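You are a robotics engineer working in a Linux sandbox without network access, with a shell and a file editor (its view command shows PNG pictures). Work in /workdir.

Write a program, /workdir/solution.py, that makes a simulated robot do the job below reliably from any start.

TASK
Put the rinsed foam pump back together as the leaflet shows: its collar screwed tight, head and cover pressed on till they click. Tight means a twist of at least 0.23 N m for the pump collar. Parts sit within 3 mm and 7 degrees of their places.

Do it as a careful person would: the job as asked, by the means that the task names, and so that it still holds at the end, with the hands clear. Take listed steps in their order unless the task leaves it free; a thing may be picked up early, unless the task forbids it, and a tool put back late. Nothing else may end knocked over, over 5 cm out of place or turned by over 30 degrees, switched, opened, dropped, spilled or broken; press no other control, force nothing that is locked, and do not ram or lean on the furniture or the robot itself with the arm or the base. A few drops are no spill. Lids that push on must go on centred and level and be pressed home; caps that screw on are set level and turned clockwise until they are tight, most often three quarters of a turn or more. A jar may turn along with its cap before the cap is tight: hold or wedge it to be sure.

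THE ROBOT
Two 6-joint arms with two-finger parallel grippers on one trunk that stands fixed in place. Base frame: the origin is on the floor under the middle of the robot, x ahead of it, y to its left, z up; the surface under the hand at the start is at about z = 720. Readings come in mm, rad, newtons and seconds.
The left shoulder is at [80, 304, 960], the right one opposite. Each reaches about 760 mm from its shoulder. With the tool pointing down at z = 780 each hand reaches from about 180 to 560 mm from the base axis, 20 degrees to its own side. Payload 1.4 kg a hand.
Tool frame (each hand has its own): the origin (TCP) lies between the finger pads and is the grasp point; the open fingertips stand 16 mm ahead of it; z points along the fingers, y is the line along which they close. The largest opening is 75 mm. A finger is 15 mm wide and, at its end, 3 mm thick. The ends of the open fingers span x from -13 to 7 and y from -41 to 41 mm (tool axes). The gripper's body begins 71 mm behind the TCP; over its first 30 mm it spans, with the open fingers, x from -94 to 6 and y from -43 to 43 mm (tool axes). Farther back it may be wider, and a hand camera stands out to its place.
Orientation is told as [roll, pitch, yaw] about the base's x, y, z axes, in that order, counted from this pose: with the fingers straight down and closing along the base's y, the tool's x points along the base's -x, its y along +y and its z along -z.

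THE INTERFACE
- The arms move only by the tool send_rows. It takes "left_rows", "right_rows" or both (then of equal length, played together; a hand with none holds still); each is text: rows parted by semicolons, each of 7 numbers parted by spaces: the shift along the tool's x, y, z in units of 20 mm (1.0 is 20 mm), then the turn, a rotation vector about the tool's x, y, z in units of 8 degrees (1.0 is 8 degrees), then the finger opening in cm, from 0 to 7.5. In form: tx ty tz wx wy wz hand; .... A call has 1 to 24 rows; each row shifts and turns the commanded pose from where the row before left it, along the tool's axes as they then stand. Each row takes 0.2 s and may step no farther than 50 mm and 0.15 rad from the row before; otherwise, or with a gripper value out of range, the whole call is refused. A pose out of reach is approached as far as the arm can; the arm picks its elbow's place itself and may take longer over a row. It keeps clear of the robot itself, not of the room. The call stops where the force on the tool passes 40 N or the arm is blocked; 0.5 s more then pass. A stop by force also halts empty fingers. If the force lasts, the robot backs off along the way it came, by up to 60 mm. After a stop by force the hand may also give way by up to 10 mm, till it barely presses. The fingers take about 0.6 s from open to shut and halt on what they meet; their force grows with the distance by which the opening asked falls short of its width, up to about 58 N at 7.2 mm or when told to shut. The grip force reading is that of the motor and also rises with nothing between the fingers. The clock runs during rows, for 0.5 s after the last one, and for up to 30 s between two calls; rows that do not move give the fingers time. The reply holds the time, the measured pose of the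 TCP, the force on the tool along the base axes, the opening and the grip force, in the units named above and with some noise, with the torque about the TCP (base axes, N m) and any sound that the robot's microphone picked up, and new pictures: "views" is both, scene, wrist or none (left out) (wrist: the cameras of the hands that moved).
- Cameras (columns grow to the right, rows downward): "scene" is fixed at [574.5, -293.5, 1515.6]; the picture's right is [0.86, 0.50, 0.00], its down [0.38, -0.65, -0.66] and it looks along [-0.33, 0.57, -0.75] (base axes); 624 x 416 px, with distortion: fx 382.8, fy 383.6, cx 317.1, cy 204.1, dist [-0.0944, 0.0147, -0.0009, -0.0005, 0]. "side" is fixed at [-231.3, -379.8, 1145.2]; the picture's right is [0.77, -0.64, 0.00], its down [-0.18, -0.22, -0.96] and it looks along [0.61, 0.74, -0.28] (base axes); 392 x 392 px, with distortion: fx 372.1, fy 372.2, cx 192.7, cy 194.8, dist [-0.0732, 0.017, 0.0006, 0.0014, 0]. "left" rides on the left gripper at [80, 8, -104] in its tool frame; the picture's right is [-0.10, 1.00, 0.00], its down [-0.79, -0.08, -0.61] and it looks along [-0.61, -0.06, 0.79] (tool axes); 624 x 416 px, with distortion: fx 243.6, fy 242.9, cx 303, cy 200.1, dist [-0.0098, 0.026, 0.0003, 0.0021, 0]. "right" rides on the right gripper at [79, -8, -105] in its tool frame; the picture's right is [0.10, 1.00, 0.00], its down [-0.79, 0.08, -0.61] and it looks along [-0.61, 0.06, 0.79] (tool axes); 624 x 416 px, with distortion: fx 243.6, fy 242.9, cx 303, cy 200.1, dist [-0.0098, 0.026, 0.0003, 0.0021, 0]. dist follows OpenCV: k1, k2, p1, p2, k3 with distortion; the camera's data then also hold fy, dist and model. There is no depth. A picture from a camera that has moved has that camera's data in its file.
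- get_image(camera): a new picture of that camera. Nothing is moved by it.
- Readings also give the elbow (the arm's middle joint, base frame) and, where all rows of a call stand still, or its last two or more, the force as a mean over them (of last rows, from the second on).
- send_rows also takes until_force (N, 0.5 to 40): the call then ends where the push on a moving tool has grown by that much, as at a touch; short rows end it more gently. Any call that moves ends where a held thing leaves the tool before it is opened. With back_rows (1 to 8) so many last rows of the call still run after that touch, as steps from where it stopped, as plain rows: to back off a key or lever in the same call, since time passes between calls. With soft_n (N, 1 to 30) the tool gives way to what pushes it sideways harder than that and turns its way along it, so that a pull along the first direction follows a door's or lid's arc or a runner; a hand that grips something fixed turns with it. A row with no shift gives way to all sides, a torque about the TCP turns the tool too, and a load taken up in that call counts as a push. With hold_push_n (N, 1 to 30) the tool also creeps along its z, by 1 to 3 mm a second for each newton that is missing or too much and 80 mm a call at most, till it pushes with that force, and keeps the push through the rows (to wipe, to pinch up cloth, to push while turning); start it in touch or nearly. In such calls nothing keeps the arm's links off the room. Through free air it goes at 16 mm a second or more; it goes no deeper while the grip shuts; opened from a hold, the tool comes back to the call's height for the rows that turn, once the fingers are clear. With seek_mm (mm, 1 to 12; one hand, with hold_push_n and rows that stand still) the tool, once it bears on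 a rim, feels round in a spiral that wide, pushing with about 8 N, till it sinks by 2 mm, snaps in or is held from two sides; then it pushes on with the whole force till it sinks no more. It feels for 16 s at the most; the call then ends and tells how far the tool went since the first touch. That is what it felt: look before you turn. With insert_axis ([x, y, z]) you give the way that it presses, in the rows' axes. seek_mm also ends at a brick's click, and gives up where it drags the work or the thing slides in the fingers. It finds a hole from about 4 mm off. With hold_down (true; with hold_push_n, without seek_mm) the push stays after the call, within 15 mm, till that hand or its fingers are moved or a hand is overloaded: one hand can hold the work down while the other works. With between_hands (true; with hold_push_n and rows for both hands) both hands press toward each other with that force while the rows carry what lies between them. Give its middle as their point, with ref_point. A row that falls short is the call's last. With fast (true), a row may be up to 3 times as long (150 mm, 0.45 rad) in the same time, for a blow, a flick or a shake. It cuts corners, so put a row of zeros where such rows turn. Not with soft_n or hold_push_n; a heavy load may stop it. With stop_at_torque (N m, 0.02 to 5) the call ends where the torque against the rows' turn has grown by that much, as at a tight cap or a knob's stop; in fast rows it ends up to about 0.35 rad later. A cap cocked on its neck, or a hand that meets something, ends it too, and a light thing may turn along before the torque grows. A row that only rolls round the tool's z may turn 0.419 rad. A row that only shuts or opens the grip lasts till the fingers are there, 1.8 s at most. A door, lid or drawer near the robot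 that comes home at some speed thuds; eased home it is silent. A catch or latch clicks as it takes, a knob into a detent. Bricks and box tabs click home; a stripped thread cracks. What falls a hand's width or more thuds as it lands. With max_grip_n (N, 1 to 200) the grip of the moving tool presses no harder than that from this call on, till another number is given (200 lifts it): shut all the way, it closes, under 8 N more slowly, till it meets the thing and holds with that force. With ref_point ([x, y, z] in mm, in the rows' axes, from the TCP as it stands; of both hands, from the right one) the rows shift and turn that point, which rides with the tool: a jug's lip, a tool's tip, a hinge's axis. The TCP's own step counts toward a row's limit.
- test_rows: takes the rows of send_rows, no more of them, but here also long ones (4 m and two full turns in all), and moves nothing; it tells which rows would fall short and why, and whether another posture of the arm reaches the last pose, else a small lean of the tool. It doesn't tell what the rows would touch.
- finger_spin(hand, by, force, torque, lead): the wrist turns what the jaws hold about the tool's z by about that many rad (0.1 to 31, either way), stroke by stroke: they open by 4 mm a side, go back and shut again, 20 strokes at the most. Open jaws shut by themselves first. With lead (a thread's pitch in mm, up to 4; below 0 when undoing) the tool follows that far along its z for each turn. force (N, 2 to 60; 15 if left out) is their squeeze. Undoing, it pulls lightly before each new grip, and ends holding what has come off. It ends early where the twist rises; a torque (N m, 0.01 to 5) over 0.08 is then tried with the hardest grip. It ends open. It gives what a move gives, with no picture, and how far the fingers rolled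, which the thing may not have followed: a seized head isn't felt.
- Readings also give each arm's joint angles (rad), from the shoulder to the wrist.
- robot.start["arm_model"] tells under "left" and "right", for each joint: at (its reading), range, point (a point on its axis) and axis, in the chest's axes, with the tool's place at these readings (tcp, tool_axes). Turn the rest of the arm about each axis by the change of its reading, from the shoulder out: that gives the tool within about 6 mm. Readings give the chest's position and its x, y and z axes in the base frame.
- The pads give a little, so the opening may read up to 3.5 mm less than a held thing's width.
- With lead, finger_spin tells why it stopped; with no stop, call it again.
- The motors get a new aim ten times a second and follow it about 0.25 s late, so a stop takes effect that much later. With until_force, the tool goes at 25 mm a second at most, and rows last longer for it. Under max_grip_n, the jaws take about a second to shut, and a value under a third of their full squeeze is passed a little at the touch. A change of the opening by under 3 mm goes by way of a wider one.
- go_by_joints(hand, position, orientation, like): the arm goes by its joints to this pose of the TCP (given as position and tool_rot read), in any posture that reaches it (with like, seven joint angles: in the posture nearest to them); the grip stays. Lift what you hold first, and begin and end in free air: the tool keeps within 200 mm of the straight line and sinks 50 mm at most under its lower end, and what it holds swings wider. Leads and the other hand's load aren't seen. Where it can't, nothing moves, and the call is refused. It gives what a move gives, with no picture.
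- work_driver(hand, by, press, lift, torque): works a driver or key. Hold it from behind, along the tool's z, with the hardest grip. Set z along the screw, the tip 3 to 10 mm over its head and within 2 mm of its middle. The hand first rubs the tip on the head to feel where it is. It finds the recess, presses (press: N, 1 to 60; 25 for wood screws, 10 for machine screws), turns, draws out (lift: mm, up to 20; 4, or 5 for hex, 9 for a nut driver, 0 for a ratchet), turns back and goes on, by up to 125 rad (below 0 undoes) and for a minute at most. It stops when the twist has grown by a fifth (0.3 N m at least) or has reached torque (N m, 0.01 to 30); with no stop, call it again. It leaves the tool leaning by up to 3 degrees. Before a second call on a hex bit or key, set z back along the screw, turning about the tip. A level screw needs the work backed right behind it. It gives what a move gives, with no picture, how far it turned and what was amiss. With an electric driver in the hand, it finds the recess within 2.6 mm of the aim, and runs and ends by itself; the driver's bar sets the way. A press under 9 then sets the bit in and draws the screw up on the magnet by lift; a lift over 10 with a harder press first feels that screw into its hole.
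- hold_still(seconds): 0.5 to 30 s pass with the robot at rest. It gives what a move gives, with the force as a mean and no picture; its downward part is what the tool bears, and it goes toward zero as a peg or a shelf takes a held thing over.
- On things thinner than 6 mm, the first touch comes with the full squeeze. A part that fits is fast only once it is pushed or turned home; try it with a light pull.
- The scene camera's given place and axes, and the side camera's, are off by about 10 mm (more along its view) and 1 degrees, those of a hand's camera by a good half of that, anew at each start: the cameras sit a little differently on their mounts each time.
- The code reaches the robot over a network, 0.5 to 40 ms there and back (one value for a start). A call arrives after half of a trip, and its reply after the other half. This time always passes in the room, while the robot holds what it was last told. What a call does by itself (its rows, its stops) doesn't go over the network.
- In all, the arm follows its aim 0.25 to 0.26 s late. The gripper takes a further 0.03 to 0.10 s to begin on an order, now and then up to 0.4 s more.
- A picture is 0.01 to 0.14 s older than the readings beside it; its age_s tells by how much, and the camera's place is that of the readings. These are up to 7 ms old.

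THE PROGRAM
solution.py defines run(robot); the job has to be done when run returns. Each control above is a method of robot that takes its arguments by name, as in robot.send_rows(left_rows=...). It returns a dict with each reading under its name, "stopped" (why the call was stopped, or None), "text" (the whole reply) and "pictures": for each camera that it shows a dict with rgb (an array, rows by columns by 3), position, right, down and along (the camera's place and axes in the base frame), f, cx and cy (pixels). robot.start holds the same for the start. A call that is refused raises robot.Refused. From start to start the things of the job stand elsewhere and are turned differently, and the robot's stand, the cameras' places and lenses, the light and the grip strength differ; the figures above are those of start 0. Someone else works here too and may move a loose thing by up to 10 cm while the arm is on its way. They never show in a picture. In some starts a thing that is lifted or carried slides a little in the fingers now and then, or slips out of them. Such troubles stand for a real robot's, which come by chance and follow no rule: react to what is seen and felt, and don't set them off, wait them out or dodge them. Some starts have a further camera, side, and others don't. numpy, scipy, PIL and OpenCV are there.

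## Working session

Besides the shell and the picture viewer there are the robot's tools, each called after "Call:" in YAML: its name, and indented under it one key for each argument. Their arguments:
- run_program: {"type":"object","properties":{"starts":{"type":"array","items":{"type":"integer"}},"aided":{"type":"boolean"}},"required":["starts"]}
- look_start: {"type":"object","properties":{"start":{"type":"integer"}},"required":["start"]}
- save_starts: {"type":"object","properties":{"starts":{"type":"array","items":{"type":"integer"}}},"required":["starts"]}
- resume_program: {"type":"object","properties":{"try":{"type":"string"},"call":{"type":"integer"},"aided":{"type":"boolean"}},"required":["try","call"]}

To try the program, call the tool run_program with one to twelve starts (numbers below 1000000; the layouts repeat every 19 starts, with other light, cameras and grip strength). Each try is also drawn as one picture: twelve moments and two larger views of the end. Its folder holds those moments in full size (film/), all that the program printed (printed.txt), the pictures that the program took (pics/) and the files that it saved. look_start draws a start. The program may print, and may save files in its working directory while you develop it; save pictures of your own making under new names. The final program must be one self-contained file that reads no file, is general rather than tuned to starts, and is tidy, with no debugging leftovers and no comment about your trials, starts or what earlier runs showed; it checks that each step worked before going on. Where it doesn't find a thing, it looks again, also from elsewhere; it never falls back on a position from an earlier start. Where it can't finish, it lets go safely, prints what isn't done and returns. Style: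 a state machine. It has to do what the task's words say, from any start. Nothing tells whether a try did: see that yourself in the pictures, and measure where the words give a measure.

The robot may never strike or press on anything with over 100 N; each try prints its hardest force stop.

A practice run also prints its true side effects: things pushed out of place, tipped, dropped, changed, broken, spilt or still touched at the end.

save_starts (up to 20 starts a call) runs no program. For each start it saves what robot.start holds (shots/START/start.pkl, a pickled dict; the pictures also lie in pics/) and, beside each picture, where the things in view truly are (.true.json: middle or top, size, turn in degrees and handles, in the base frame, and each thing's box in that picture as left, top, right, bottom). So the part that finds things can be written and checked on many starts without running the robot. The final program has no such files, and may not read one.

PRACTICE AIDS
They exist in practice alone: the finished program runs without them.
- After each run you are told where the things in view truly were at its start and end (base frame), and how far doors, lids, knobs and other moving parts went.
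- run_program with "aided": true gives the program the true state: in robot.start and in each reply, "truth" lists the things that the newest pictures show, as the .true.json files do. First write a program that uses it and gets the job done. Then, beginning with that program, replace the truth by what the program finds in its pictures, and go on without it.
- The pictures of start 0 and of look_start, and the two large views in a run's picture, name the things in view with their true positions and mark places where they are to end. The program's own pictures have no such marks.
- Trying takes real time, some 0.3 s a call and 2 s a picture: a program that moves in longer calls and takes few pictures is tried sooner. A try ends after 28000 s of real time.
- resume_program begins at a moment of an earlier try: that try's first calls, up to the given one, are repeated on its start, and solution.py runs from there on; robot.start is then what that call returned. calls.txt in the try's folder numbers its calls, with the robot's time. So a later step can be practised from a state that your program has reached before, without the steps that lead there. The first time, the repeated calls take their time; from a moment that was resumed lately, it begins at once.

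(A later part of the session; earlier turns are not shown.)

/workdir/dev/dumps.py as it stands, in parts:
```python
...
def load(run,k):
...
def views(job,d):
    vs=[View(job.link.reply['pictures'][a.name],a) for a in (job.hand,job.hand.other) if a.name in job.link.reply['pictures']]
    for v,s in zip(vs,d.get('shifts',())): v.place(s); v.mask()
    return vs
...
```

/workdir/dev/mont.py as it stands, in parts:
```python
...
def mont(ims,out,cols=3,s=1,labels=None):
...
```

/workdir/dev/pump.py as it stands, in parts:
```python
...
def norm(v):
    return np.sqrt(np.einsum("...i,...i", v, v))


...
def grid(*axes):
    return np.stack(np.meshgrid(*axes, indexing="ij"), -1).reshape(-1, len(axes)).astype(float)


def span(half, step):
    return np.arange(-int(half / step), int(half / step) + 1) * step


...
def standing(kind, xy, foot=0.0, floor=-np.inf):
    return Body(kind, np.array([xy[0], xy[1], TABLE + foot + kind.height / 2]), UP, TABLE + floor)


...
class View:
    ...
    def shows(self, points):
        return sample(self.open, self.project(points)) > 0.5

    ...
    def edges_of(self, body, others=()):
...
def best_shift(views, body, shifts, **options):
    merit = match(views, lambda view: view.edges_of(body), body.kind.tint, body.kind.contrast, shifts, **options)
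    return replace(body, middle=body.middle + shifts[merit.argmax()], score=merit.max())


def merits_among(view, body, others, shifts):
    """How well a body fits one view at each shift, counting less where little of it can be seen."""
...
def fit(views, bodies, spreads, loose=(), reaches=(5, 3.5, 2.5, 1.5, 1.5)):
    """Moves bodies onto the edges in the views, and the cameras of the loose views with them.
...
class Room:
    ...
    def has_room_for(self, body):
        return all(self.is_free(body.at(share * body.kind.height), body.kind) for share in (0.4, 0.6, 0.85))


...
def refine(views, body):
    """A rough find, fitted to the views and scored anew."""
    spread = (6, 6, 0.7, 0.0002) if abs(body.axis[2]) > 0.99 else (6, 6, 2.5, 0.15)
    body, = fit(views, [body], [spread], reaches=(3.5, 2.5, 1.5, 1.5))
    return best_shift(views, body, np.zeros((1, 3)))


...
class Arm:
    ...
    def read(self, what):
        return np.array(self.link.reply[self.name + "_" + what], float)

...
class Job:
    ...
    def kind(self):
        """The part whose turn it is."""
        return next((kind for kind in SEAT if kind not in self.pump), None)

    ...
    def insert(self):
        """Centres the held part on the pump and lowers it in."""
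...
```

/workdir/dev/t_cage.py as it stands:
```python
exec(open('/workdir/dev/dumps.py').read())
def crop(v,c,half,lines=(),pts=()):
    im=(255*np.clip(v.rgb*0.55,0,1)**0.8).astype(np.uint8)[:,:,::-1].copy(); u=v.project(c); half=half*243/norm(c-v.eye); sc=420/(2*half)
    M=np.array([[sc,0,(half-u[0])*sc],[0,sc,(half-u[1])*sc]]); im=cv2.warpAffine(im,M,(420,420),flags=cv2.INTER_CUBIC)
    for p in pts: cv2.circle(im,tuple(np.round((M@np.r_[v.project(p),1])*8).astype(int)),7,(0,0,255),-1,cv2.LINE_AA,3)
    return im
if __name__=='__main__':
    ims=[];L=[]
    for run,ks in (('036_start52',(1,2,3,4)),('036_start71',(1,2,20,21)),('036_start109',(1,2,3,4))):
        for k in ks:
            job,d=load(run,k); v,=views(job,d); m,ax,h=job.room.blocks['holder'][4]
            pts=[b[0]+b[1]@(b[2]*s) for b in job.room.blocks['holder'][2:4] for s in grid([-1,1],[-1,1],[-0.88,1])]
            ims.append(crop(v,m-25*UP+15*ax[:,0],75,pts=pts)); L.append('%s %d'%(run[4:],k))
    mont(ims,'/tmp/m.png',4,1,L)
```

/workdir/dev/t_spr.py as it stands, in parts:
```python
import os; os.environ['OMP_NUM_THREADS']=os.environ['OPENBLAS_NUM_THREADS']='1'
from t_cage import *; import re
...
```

```bash
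cd /workdir/runs; grep -v "^    steer" 038_start14/log.txt | cut -c1-150 | sed -n '/FETCH spring/,/CHECK spring/p' | head -24; echo ...;  grep -v "^    steer" 038_start14/log.txt | cut -c1-150 | sed -n '/FETCH spring call245/,/CHECK spring/p'; echo ==9; sed -n '/LIFT_PUMP/,/FETCH mesh/p' 038_start9/log.txt | cut -c1-600; echo == 4;  sed -n '/LIFT_PUMP/,/FETCH mesh/p' 038_start4/log.txt | cut -c1-400
cd ../dev; python3 - <<'EOF'
exec(open('dumps.py').read())
for f in sorted(glob.glob('/workdir/runs/038_start4/ov/*.pkl')):
    d=pickle.load(open(f,'rb')); t=d['T'].get('mesh'); print(f[-8:-5],d['call'],t and (t['centre'],t['tilt']),end=' | ')
    if d['call']>440: break
EOF
```

```text
FETCH spring call155 real468 sim251
  grip l pinch32 play22 aside-3 lean0.07 m-2.3 
  align 1.51 [-0.3 -0.7 -2.1]
  align 1.51 [ 0.3 -1.3 -1.9]
   [162] stopped in row 8 (left hand): the force on the tool changed by as much as was asked; the commanded pose now lies on the row's line, as far al
setback: a finger met something at the spring
RECOVER spring call162 real486 sim267
  align 1.34 [ 1.3 -2.1  0.4]
  align 1.13 [-1.3 -2.7 -1.4]
  018 study(2) [529.2 379.7 737.9] s0.61 tilt0 T[ 8.2 -2.3 -5.1] 0
FETCH spring call171 real506 sim283
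  grip l pinch32 play22 aside-3 lean0.07 m-3.8 
  align 1.51 [ 0.3 -3.  -1.9]
  align 1.51 [ 0.3 -3.  -1.3]
  align 1.36 [ 1.3 -2.7 -1. ]
  gap 0.2 10.0
setback: the spring is not between the fingers
RECOVER spring call187 real539 sim311
  align 0.0 [ 7.2 -0.8  1.2]
  022 hunt spring at [550. 380.] None T [533. 421. 725.]
  align 1.51 [ 5.6 -4.9 -1.2]
  023 hunt spring at [530. 420.] [546.7 410.5 725. ] s0.62 tilt91 T[ 13.7 -10.5  -0. ] 90 T [533. 421. 725.]
  025 study(2) [541.8 413.  727.2] s0.75 tilt92 T[ 8.8 -8.   2.2] 90
  027 study(2) [541.6 415.8 726.1] s0.77 tilt86 T[ 8.6 -5.2  1.1] 90
...
FETCH spring call245 real665 sim417
  grip l pinch18 play22 aside0 lean1.35 m0.8 goal [260.  130.5 724.9] [0. 1. 0.]
  036_pick_spring l d[-0.9  1.7  0.6] s0.66 tilt94 T[ 7.1 -5.6  1.9] 90
  037_pick_spring l d[ 1.3 -1.8 -0. ] s0.45 tilt95 T[ 8.4 -7.4  1.9] 90
  gap 8.8 10.0
PUT_DOWN spring call260 real695 sim443
  038_seen_spring l d[-1.2 -2.1 -0.1] s0.72 tilt91 T[ 5.8 -9.6 -0.2] 90
  040 study(2) [258.2 130.3 726.7] s0.79 tilt85 T[ 5.2 -7.7  1.7] 90
FETCH spring call281 real740 sim479
  grip l pinch32 play22 aside0 lean1.20 m1.7 
  041_pick_spring l d[0.1 0.7 2.1] s0.73 tilt83 T[ 5.3 -7.   3.8] 90
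  042_pick_spring l d[ 1.2 -0.4 -0.1] s0.69 tilt83 T[ 6.4 -7.4  3.7] 90
  gap 8.8 10.0
INSERT spring call295 real767 sim506
  043_cmp_spring m0.9/0.8/1.2/0.7 foot144.0 d[-6.3 -1. ] tilt0.5 lift-3.2 bot0.66 bar0.62 spr0.66 T foot144 d[-7.  0.] tilt5
  044_cmp_spring m1.2/0.8/1.2/0.6 foot130.8 d[-0.2  0.5] tilt1.0 lift-4.3 bot0.72 bar0.48 spr0.58 T foot132 d[-1.  1.] tilt4
CHECK spring call315 real816 sim540
==9
LIFT_PUMP mesh call384 real957 sim642
  041_seen_collar l d[ 0.4  1.4 -0.1] s2.39 tilt0 T[14.9  5.6 -1.1] 0
  gap 49.9 50.8
HOLD_BOTTLE mesh call397 real1037 sim676
  042_hold_bottle r d[-1.1  1.5  4.7] s0.56 tilt0 T[15.3  6.   4.3] 2
  gap 57.2 58.0
TIGHTEN mesh call407 real1125 sim698
    steer 0.06(0.03,-0.03,70)
    steer 0.11(0.11,-0.05,68)
    steer 0.08(0.08,-0.02,67)
    steer 0.05(0.03,-0.01,65)
    steer 0.04(0.02,-0.01,63)
    steer 0.06(0.04,-0.02,61)
    steer 0.06(0.06,0.00,60)
    steer 0.10(0.09,-0.05,58)
    steer 0.06(0.03,-0.03,56)
    steer 0.08(0.06,-0.04,54)
    steer 0.07(0.05,-0.02,53)
    steer 0.05(0.01,-0.03,51)
    steer 0.08(0.06,-0.05,50)
    steer 0.05(0.03,-0.01,48)
    steer 0.08(0.06,-0.04,46)
    steer 0.07(0.09,0.02,45)
    steer 0.09(0.05,-0.07,43)
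    steer 0.03(0.02,0.02,41)
    steer 0.06(0.04,-0.01,40)
    steer 0.10(0.08,-0.05,37)
  gap 49.5 50.8
    steer 0.04(0.04,-0.03,70)
    steer 0.00(0.00,0.00,68)
    steer 0.05(0.05,-0.05,67)
    steer 0.03(0.09,0.02,65)
    steer 0.04(0.06,-0.03,63)
    steer 0.03(0.02,-0.03,62)
    steer 0.01(0.01,0.00,60)
    steer 0.00(0.00,0.00,58)
    steer 0.01(0.02,-0.01,57)
    steer 0.06(0.09,-0.02,55)
    steer 0.01(0.00,-0.02,53)
    steer 0.01(0.04,0.01,52)
    steer 0.01(0.01,-0.01,49)
    steer 0.03(0.07,0.02,48)
    steer 0.04(0.07,0.00,47)
    steer 0.01(0.03,0.01,45)
    steer 0.05(0.04,-0.06,43)
    steer 0.04(0.05,-0.03,41)
    steer 0.05(0.07,-0.02,39)
    steer 0.04(0.05,-0.02,38)
  gap 44.7 50.8
setback: the collar is not between the fingers
RECOVER mesh call459 real1313 sim738
LOWER_PUMP mesh call459 real1313 sim738
    steer 4.3/11.6/3
CHECK_COLLAR mesh call473 real1368 sim766
  043_cmp_collar m1.8/0.8/1.2/0.7 CHECK -1.3 tilt0.7 bot0.94 pis0.79 col0.93 T 0.0 tilt0
LIFT_PUMP mesh call477 real1378 sim774
  044_seen_collar l d[ 1.2  1.8 -0.4] s2.34 tilt0 T[16.   7.4 -0.4] 0
  gap 49.7 50.8
HOLD_BOTTLE mesh call492 real1429 sim815
  045_hold_bottle r d[-0.1  2.   3.8] s0.52 tilt0 T[15.6  3.8  3.6] 1
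  gap 57.5 58.0
TIGHTEN mesh call500 real1478 sim835
    steer 0.04(0.03,0.00,70)
    steer 0.04(0.01,-0.02,69)
    steer 0.10(0.11,-0.04,67)
    steer 0.17(0.20,-0.10,66)
    steer 0.22(0.23,-0.17,65)
    steer 0.24(0.26,-0.19,63)
    steer 0.30(0.29,-0.27,62)
    steer 0.37(0.38,-0.32,61)
    steer 0.43(0.43,-0.38,60)
    steer 0.45(0.45,-0.41,58)
    steer 0.51(0.52,-0.45,57)
LOWER_PUMP mesh call512 real1504 sim844
    steer 0.0/7.7/1 0.0/4.5/0 0.0/1.8/0 2.1/1.2/2 4.6/1.1/5
CHECK_COLLAR mesh call530 real1575 sim872
  046_cmp_collar m1.6/0.8/1.1/0.7 CHECK -1.5 tilt0.7 bot0.88 pis0.90 col0.95 T 0.0 tilt0
FETCH mesh call534 real1585 sim880
== 4
LIFT_PUMP mesh call385 real1035 sim678
  041_seen_collar l d[ 0.5  0.7 -0.3] s2.27 tilt0 T[-3.2  5.3 -0.4] 0
  gap 49.5 50.8
HOLD_BOTTLE mesh call397 real1079 sim709
  042_hold_bottle r d[-4.4  1.6 -2. ] s0.47 tilt0 T[-8.7  6.6 -0.9] 3
  gap 57.3 58.0
TIGHTEN mesh call405 real1122 sim727
    steer 0.13(0.15,-0.06,83)
    steer 0.21(0.21,-0.16,82)
    steer 0.22(0.23,-0.16,80)
    steer 0.40(0.41,-0.33,79)
    steer 0.41(0.39,-0.37,78)
    steer 0.41(0.40,-0.36,76)
    steer 0.54(0.54,-0.49,75)
LOWER_PUMP mesh call413 real1143 sim733
    steer 0.3/7.6/1 0.0/4.6/1 0.6/2.5/2 3.2/2.4/4
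CHECK_COLLAR mesh call429 real1203 sim759
  043_cmp_collar m1.7/0.8/1.3/0.8 CHECK -1.2 tilt1.0 bot0.82 pis0.80 col0.94 T 0.0 tilt0
FETCH mesh call433 real1213 sim767
001 40 ([248.0, 47.0, 730.0], 0) | 002 45 ([248.0, 47.0, 730.0], 0) | 003 60 ([248.0, 47.0, 730.0], 0) | 004 64 ([248.0, 47.0, 730.0], 0) | 005 68 ([248.0, 47.0, 730.0], 0) | 006 73 ([248.0, 47.0, 730.0], 0) | 007 78 ([248.0, 47.0, 730.0], 0) | 008 95 ([248.0, 47.0, 730.0], 0) | 009 99 ([248.0, 47.0, 730.0], 0) | 010 103 ([248.0, 47.0, 730.0], 0) | 011 108 ([248.0, 47.0, 730.0], 0) | 012 110 ([248.0, 47.0, 730.0], 0) | 013 123 ([248.0, 47.0, 730.0], 0) | 014 126 ([248.0, 47.0, 730.0], 0) | 015 128 ([248.0, 47.0, 730.0], 0) | 016 153 ([248.0, 47.0, 730.0], 0) | 017 160 ([248.0, 47.0, 730.0], 0) | 018 164 ([248.0, 47.0, 730.0], 0) | 019 175 ([248.0, 47.0, 730.0], 0) | 020 180 ([248.0, 47.0, 730.0], 0) | 021 199 ([248.0, 47.0, 730.0], 0) | 022 202 ([248.0, 47.0, 730.0], 0) | 023 207 ([248.0, 47.0, 730.0], 0) | 024 219 ([248.0, 47.0, 730.0], 0) | 025 222 ([248.0, 47.0, 730.0], 0) | 026 246 ([248.0, 47.0, 730.0], 0) | 027 250 ([248.0, 47.0, 730.0], 0) | 028 254 ([248.0, 47.0, 730.0], 0) | 029 264 ([248.0, 47.0, 730.0], 0) | 030 267 ([248.0, 47.0, 730.0], 0) | 031 285 ([248.0, 47.0, 730.0], 0) | 032 292 ([248.0, 47.0, 730.0], 0) | 033 297 ([248.0, 47.0, 730.0], 0) | 034 310 ([248.0, 47.0, 730.0], 0) | 035 313 ([248.0, 47.0, 730.0], 0) | 036 337 ([248.0, 47.0, 730.0], 0) | 037 342 ([248.0, 47.0, 730.0], 0) | 038 357 ([248.0, 47.0, 730.0], 0) | 039 372 ([248.0, 47.0, 730.0], 0) | 040 385 ([248.0, 47.0, 730.0], 0) | 041 391 ([248.0, 47.0, 730.0], 0) | 042 402 ([248.0, 47.0, 730.0], 0) | 043 433 ([248.0, 47.0, 730.0], 0) | 044 440 ([255.0, -10.0, 726.0], 90) | 045 446 ([255.0, -10.0, 726.0], 90) | 
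```

```bash
cd /workdir/dev; cat ov.py pics.py; python3 ov.py 038_start10 1 25; cp /tmp/m.png /tmp/m1.png;  python3 ov.py 038_start9 57 58 59 60 61 62; cp /tmp/m.png /tmp/m2.png; python3 -c "
import cv2,numpy as np
a,b=cv2.imread('/tmp/m1.png'),cv2.imread('/tmp/m2.png'); w=max(a.shape[1],b.shape[1]); p=lambda i:np.pad(i,((0,0),(0,w-i.shape[1]),(0,0))); cv2.imwrite('/tmp/m.png',np.vstack([p(a),p(b)]))"
```

```text
import sys,glob,cv2; sys.path.insert(0,'/workdir/dev'); from mont import mont
import numpy as np
run=glob.glob('/workdir/runs/%s'%sys.argv[1])[0]; ims=[];labels=[]
for k in sys.argv[2:]:
    for f in sorted(glob.glob('%s/ov/%03d_*.jpg'%(run,int(k)))):
        im=cv2.imread(f)
        for j in range(im.shape[1]//420): ims.append(im[:,j*420:(j+1)*420]); labels.append(f.split('/')[-1][:-4])
mont(ims,'/tmp/m.png',4,1,labels)
import sys,glob,cv2; sys.path.insert(0,'/workdir/dev'); from mont import mont
ims=[];L=[]
for a in sys.argv[1:]:
    run,ks=a.split(':'); fs=sorted(f for f in glob.glob('/workdir/runs/%s/pics/*.png'%run) if not f.split('/')[-1].startswith('000'))
    for k in ks.split(','): f=fs[int(k)-1]; ims.append(cv2.imread(f)); L.append(run[4:]+' '+f.split('/')[-1])
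mont(ims,'/tmp/m.png',3 if len(ims)>4 else 2,1,L)
```

View /tmp/m.png

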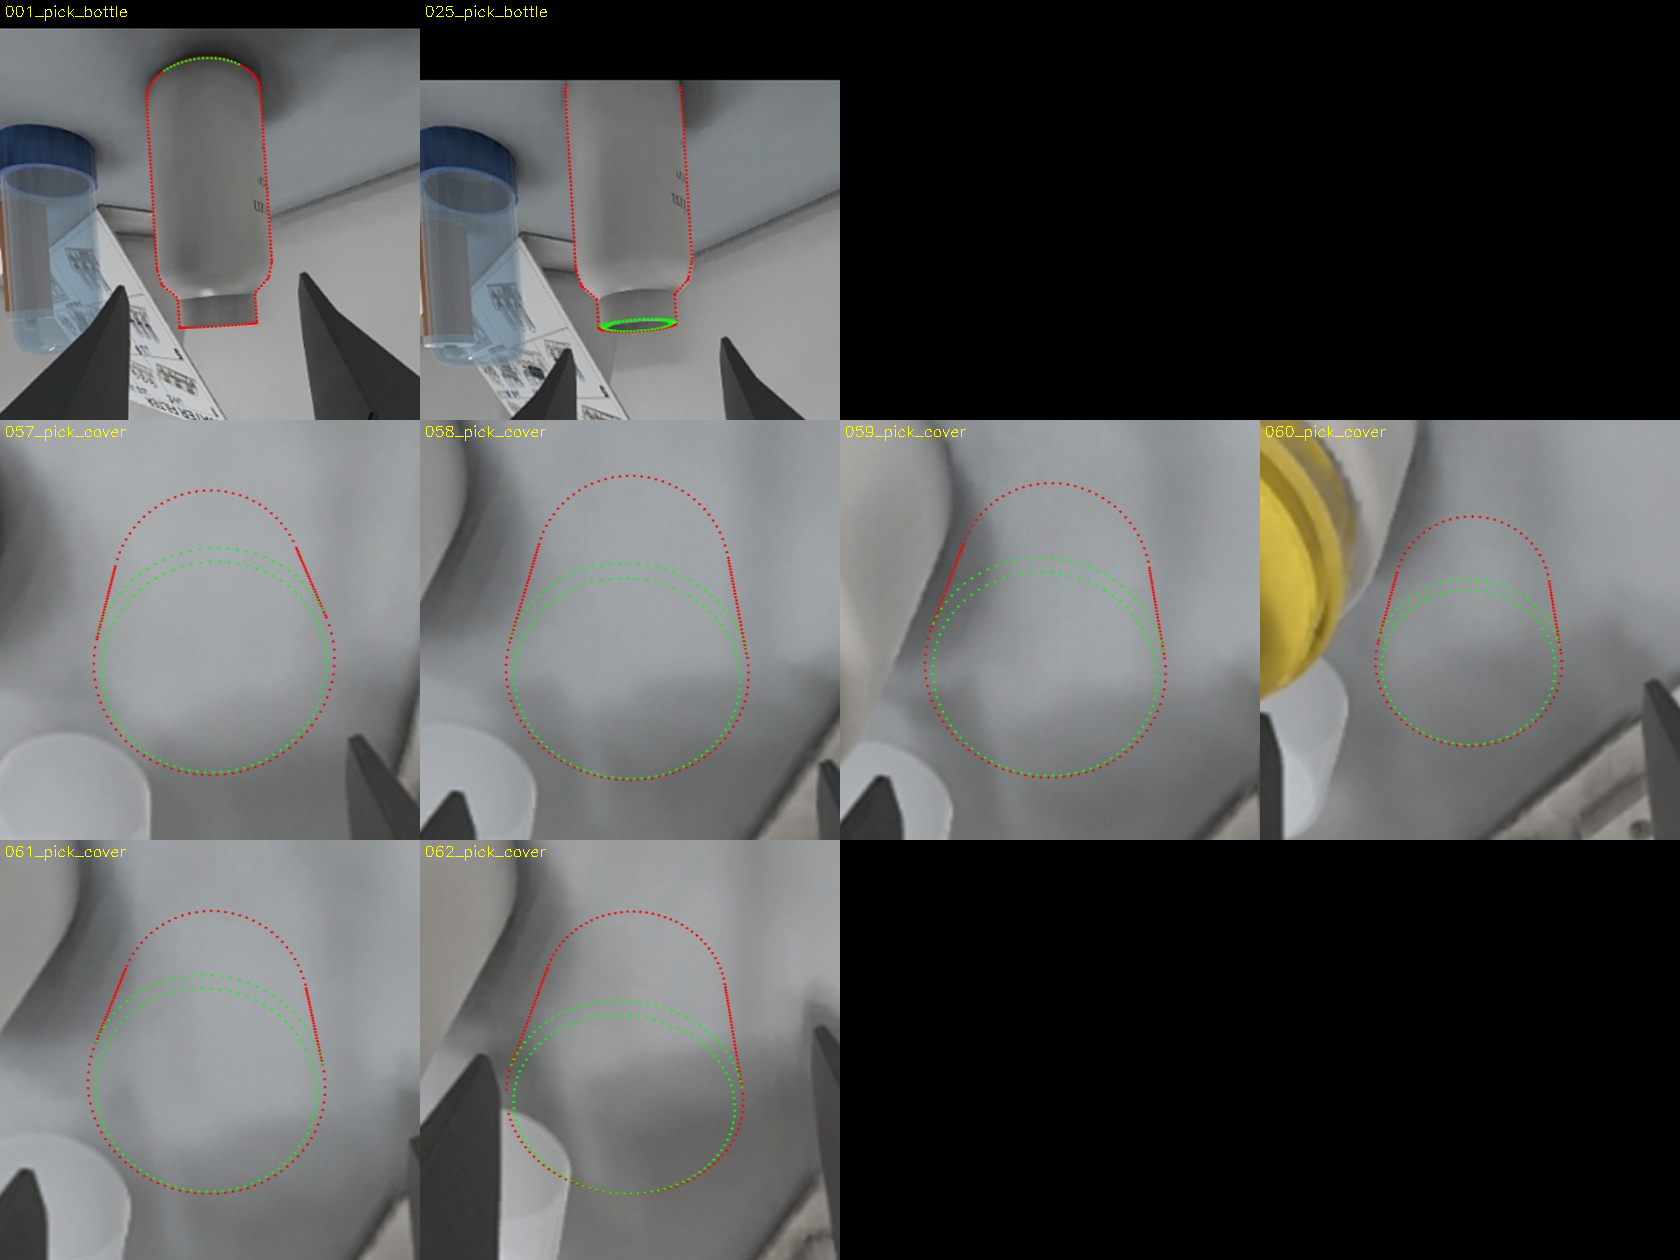

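```bash
cd /workdir/dev; cat > t_pick.py <<'EOF'
import os; os.environ['OMP_NUM_THREADS']=os.environ['OPENBLAS_NUM_THREADS']='1'
exec(open('/workdir/dev/dumps.py').read())
import collections
def scores(v,b,reach,others=()):
    sh=grid(span(reach,1),span(reach,1),[0])
    m=merits_among(v,b,others,sh); c=replace(b,middle=b.middle+sh[m.argmax()])
    spread = (6, 6, 0.7, 0.0002) if abs(c.axis[2]) > 0.99 else (6, 6, 2.5, 0.15)
    f,=fit([v],[c],[spread],reaches=(3.5,2.5,1.5,1.5))
    old=refine([v],best_shift([v],b,sh))
    return f,(old.score,merits_among(v,f,others,np.zeros((1,3)))[0],f.score,norm(old.middle-f.middle))
R=collections.defaultdict(list); rng=np.random.default_rng(0)
for f in sorted(glob.glob('/workdir/runs/03[%s]_*/ov/*_pick_*.jpg'%sys.argv[1])):
    run=f.split('/')[3]; k=int(f.split('/')[-1][:3])
    try: job,d=load(run,k)
    except Exception as e: continue
    v,=views(job,d); was=d['was']; t=d['T'].get(was.kind.name); key=was.kind.name+('' if was.upright else '-')
    if t is None or norm((was.middle-t['centre'])[:2])>28: R[key+' gone'].append(scores(v,was,16)[1]); continue
    b,s=scores(v,was,16); R[key].append(s)
    if s[3]>2 or s[1]<0.35: print(run,k,key,np.round(s,2).tolist(),b.middle-t['centre'],d['seen'].middle-t['centre'])
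    for _ in range(6):
        a=rng.uniform(0,7); c=replace(was,middle=was.middle+(2*was.kind.radius+25+30*(not was.upright))*np.array([np.cos(a),np.sin(a),0]))
        if v.shows(c.middle) and job.room.has_room_for(c): R[key+' false'].append(scores(v,c,16)[1]); break
np.set_printoptions(precision=2)
for k in sorted(R):
    a=np.array(R[k]); print('%-14s n%3d'%(k,len(a)),*[np.percentile(a[:,j],[50,90,100] if ' ' in k else [0,10,50]) for j in range(3)])
EOF
python3 t_pick.py 48
```

```text
034_start0 54 cover [0.38, 0.36, 0.38, 3.37] [  0.8 -26.4  -1.6] [  4.1 -25.6  -1.3]
034_start0 55 cover [0.25, 0.26, 0.28, 0.17] [ -1.8 -28.9  -0.9] [ -1.7 -28.8  -0.9]
034_start15 21 barrel [0.03, 0.08, 0.1, 20.33] [-0.9 10.2  0.8] [11.1 -6.2  0.1]
barrel         n  1 [0.03 0.03 0.03] [0.08 0.08 0.08] [0.1 0.1 0.1]
barrel false   n  1 [0.04 0.04 0.04] [0.06 0.06 0.06] [0.1 0.1 0.1]
barrel-        n 36 [0.59 0.62 0.68] [0.66 0.7  0.77] [0.79 0.88 0.95]
barrel- false  n 35 [0.02 0.08 0.17] [0.03 0.1  0.19] [0.04 0.12 0.19]
bottle         n 26 [0.01 0.03 0.48] [0.56 0.65 0.69] [0.48 0.6  0.8 ]
bottle false   n 26 [0.08 0.19 0.21] [0.1  0.23 0.25] [0.22 0.32 0.54]
collar         n 28 [0.59 0.62 0.67] [0.66 0.69 0.75] [0.59 0.6  0.76]
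collar false   n 28 [0.   0.02 0.07] [0.01 0.03 0.07] [0.   0.05 0.14]
collar gone    n  1 [0.06 0.06 0.06] [0.08 0.08 0.08] [0.12 0.12 0.12]
cover          n 24 [0.25 0.69 0.75] [0.26 0.67 0.83] [0.28 0.67 0.81]
cover false    n 24 [0.14 0.3  0.35] [0.11 0.25 0.26] [0.42 0.51 0.57]
cover gone     n  6 [0.42 0.48 0.52] [0.32 0.36 0.39] [0.55 0.62 0.62]
head           n 23 [0.37 0.41 0.5 ] [0.41 0.46 0.54] [0.53 0.61 0.68]
head false     n 23 [0.05 0.14 0.23] [0.06 0.18 0.26] [0.07 0.27 0.33]
mesh           n 20 [0.63 0.66 0.73] [0.69 0.71 0.76] [0.77 0.78 0.8 ]
mesh false     n 20 [0.01 0.03 0.04] [0.01 0.03 0.04] [0.   0.   0.03]
mesh gone      n  1 [0.02 0.02 0.02] [0.02 0.02 0.02] [0. 0. 0.]
mesh-          n  4 [0.66 0.67 0.72] [0.72 0.73 0.78] [0.74 0.79 0.91]
mesh- false    n  4 [0.01 0.01 0.01] [0.01 0.01 0.01] [0. 0. 0.]
pin            n 24 [0.69 0.71 0.74] [0.7  0.71 0.74] [0.59 0.75 0.89]
pin false      n 24 [0.07 0.13 0.24] [0.07 0.13 0.24] [0.05 0.16 0.26]
piston         n 24 [0.56 0.61 0.7 ] [0.62 0.68 0.79] [0.63 0.7  0.75]
piston false   n 24 [0.02 0.12 0.37] [0.02 0.13 0.39] [0.   0.13 0.42]
piston gone    n  1 [0.01 0.01 0.01] [0.02 0.02 0.02] [0. 0. 0.]
spring         n 22 [0.57 0.6  0.69] [0.63 0.67 0.77] [0.31 0.45 0.56]
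spring false   n 22 [0.14 0.45 0.66] [0.23 0.5  0.74] [0.2  0.42 0.52]
spring-        n  8 [0.45 0.52 0.66] [0.51 0.59 0.73] [0.49 0.54 0.59]
spring- false  n  7 [0.   0.07 0.09] [0.04 0.14 0.2 ] [0.02 0.29 0.3 ]
```

```bash
cd /workdir/dev; cat > /tmp/t.py <<'EOF'
import os; os.environ['OMP_NUM_THREADS']=os.environ['OPENBLAS_NUM_THREADS']='1'
import sys; sys.path.insert(0,'/workdir/dev')
from t_cage import *
ims=[];L=[];vs=[]
for k in (50,51,52,54,68,71,72,75):
    job,d=load('038_start6',k); v,=views(job,d); vs.append(v)
    b=standing(BOTTLE,(263,98)); r=refine([v],best_shift([v],b,grid(span(16,1),span(16,1),[0])))
    print(k,r.middle,'%.2f'%r.score,job.room.has_room_for(r),merits_among(v,r,[standing(COLLAR,r.middle,SEAT[COLLAR])],np.zeros((1,3))),[p.name for p in job.room.parts])
    ims.append(crop(v,r.middle,110,pts=v.edges_of(r)[0])); L.append(str(k))
mont(ims,'/tmp/m.png',4,1,L)
EOF
python3 /tmp/t.py
```

```text
50 [259.9  97.4 779.2] 0.03 True [0.2] ['mesh', 'head', 'cover']
51 [260.9  96.1 779.1] 0.21 True [0.7] ['mesh', 'head', 'cover']
52 [260.4  95.6 779.4] 0.38 True [1.] ['mesh', 'head', 'cover']
54 [260.9 101.  778.8] 0.08 True [0.5] ['mesh', 'head', 'cover']
68 [260.5  97.7 779. ] 0.06 True [0.2] ['mesh', 'head', 'cover']
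71 [260.3  95.9 779.1] 0.21 True [0.6] ['mesh', 'head', 'cover']
72 [259.6  98.7 779.5] 0.34 True [1.] ['mesh', 'head', 'cover']
75 [276.4  86.7 778.9] 0.10 True [0.2] ['mesh', 'head', 'cover']
```

View /tmp/m.png

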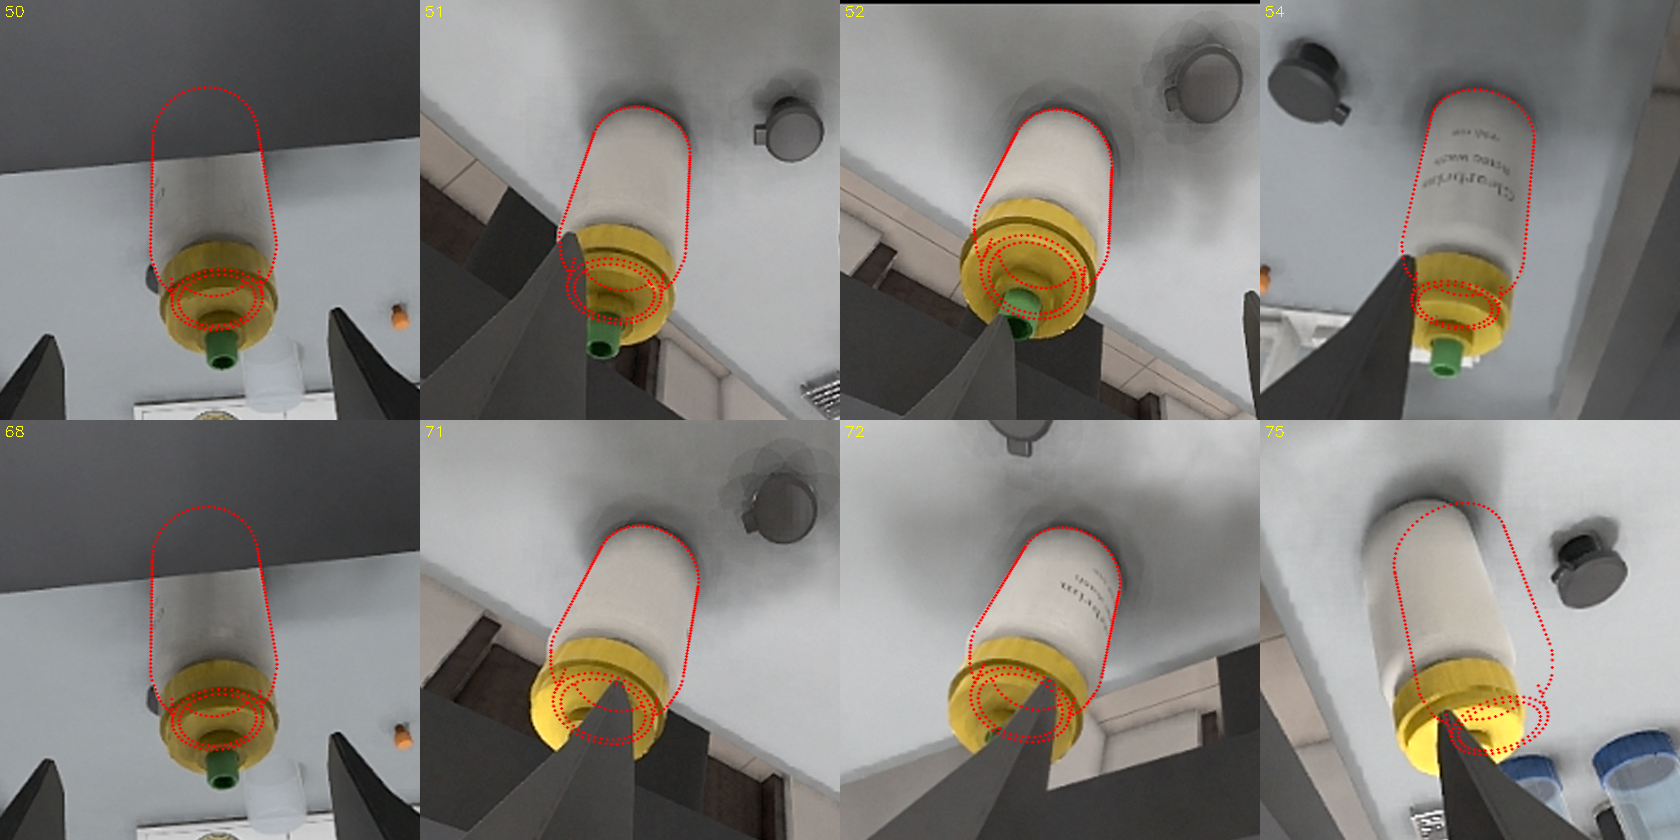

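```bash
cd /workdir/dev; ls surveys | head -50 | tr '\n' ' '; cat t_scene.py t_top.py t_survey.py cache.py | head -120
```

```text
0.pkl 1.pkl 10.pkl 11.pkl 12.pkl 13.pkl 14.pkl 15.pkl 16.pkl 17.pkl 18.pkl 2.pkl 3.pkl 4.pkl 5.pkl 6.pkl 7.pkl 8.pkl 9.pkl cal0.pk cal1.pk cal10.pk cal11.pk cal12.pk cal13.pk cal14.pk cal15.pk cal16.pk cal17.pk cal18.pk cal2.pk cal3.pk cal4.pk cal5.pk cal6.pk cal7.pk cal8.pk cal9.pk map0.pk map1.pk map10.pk map11.pk map12.pk map13.pk map14.pk map15.pk map16.pk map17.pk map18.pk map2.pk from cache import *; import time
np.set_printoptions(suppress=True,linewidth=220,precision=1)
def mapped(s,say=False):
    arms,views,P,T=survey(s); room=arms[0].room; o=''; t=time.time()
    for k in (PIN,PISTON,COLLAR,MESH): room.parts[k]=as_laid_out(k,P[k.name])
    room.blocks['holder']=find_holder(views,room.parts[PIN]); room.blocks['leaflet']=find_leaflet(views); room.blocks['housings']=find_housings(views,min(b.middle[1] for b in room.parts.values())); room.blocks['wall']=find_wall(views)
    m,A,h=room.blocks['holder'][0]; o+='hol %.0f'%norm((m-T['holder'][0]['c'])[:2])
    m,A,h=room.blocks['leaflet'][0]; o+=' lea %s'%((m-A[:,0]*148.5+A[:,2]*73)-T['leaflet'][0]['c']+[96,0,0])[:2].round()
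    m,A,h=room.blocks['housings'][0]; hy=max(t['c'][1] for t in T['housing']); o+=' hou %.0f'%(m[1]+h[1]-hy-29)
    m,A,h=room.blocks['wall'][0]; o+=' wall %.0f t%.0f'%(m[1]-h[1]-hy,time.time()-t)
    for kind in (BOTTLE,BARREL,HEAD,COVER,SPRING):
        t=time.time(); b=search(views,room,kind,WORK_AREA); tr=T[kind.name][0]
        if b: room.parts[kind]=b
        o+=' | %s %s t%.0f'%(kind.name[:3],'%.2f e%.1f a%.0f'%(b.score,norm(b.middle-tr['c']),np.degrees(np.arccos(min(1,b.axis[2])))-tr['tilt']) if b else 'NONE',time.time()-t)
    if say: print(s,o,flush=True)
    pickle.dump((room.blocks,{k.name:(b.middle,b.axis,b.floor) for k,b in room.parts.items()}),open(f'/workdir/dev/surveys/map{s}.pk','wb'))
    return arms,views,T
if __name__=='__main__':
  for s in map(int,sys.argv[1:]): mapped(s,True)
from t_plan import *
def setup(s):
    S=pickle.load(open(f'surveys/{s}.pkl','rb')); E,P=pickle.load(open(f'surveys/cal{s}.pk','rb')); blocks,parts=pickle.load(open(f'surveys/map{s}.pk','rb'))
    rb=Fake(S[0]); rb.w={}; job=Job(rb); room=job.room; room.blocks=blocks
    for a,e in zip(job.arms,E): a.error=e
    room.parts={k:Body(k,*parts[k.name]) for k in SEAT}
    if s==14: _,_,_,T=survey(s); room.parts[SPRING]=Body(SPRING,T['spring'][0]['c'],UP)
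    return job
def top(room,label):
    g=grid(np.arange(700,100,-2.),np.arange(600,-250,-2.)); im=np.zeros((len(g),3),np.uint8)+40
    for z,c in ((723,(90,90,90)),(732,(150,150,150)),(750,(120,200,120)),(790,(80,160,255)),(845,(80,80,255))):
        im[room.distance(np.c_[g,np.full(len(g),z)],('table',))<1.5]=c
    im=im.reshape(300,-1,3).copy()
    for k,b in room.parts.items(): cv2.putText(im,k.name[:3],(int((600-b.middle[1])/2)+4,int((700-b.middle[0])/2)),0,0.35,(255,255,255))
    cv2.putText(im,str(label),(4,16),0,0.6,(0,255,255)); return im
if __name__=='__main__':
    from mont import mont
    mont([top(setup(s).room,s) for s in map(int,sys.argv[1:])],'/tmp/top.png',4)
import sys,time,pickle; sys.path.insert(0,'/workdir/dev')
from pump import *; from truth import things
np.set_printoptions(suppress=True,linewidth=200,precision=1)
def load(s,E=None):
    S=pickle.load(open(f'/workdir/dev/surveys/{s}.pkl','rb'))
    class R: start=S[0]
    link=Link(R); room=Room(np.array(S[0]['chest position'])); arms=[Arm(link,room,'left'),Arm(link,room,'right')]; views=[]
    arms[0].other,arms[1].other=arms[::-1]
    if E is not None:
        for a,e in zip(arms,E): a.error=e
    for r in S:
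        link.reply=r
        views+=[View(r['pictures'][a.name],a) for a in arms if a.name in r['pictures']]
    return arms,views
def calibrated(s,log=None):
    arms,views=load(s)
    B=[bearing(v,b) for v in views for b in coloured_parts(v)]; B2=agreeing(B,45)
    P=adjust(arms,B2)
    for v in views: v.place(np.zeros(3))
    return arms,views,P
import sys,pickle,os; sys.path.insert(0,'/workdir/dev')
import pump; from pump import *; from truth import things
from t_survey import calibrated,load
def survey(s):
    """views in the true gauge (rigid 2D alignment returned too)"""
    f=f'/workdir/dev/surveys/cal{s}.pk'
    if not os.path.exists(f):
        arms,views,P=calibrated(s); pickle.dump(([a.error for a in arms],{k.name:p for k,p in P.items()}),open(f,'wb'))
    E,P=pickle.load(open(f,'rb'))
    arms,views=load(s,E)
    T=things(s); A=np.array([T[k][0]['centre'][:2] for k in P]); B=np.array(list(P.values()))
    a,b=A-A.mean(0),B-B.mean(0); ang=np.arctan2((a[:,0]*b[:,1]-a[:,1]*b[:,0]).sum(),(a*b).sum())
    def to(p): return about(2,ang)@(np.array(p)-np.r_[A.mean(0),0])+np.r_[B.mean(0),0]
    for l in T.values():
        for t in l: t['c']=to(t['centre']); t['y']=np.radians(t['yaw'])+ang
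    return arms,views,P,T
```

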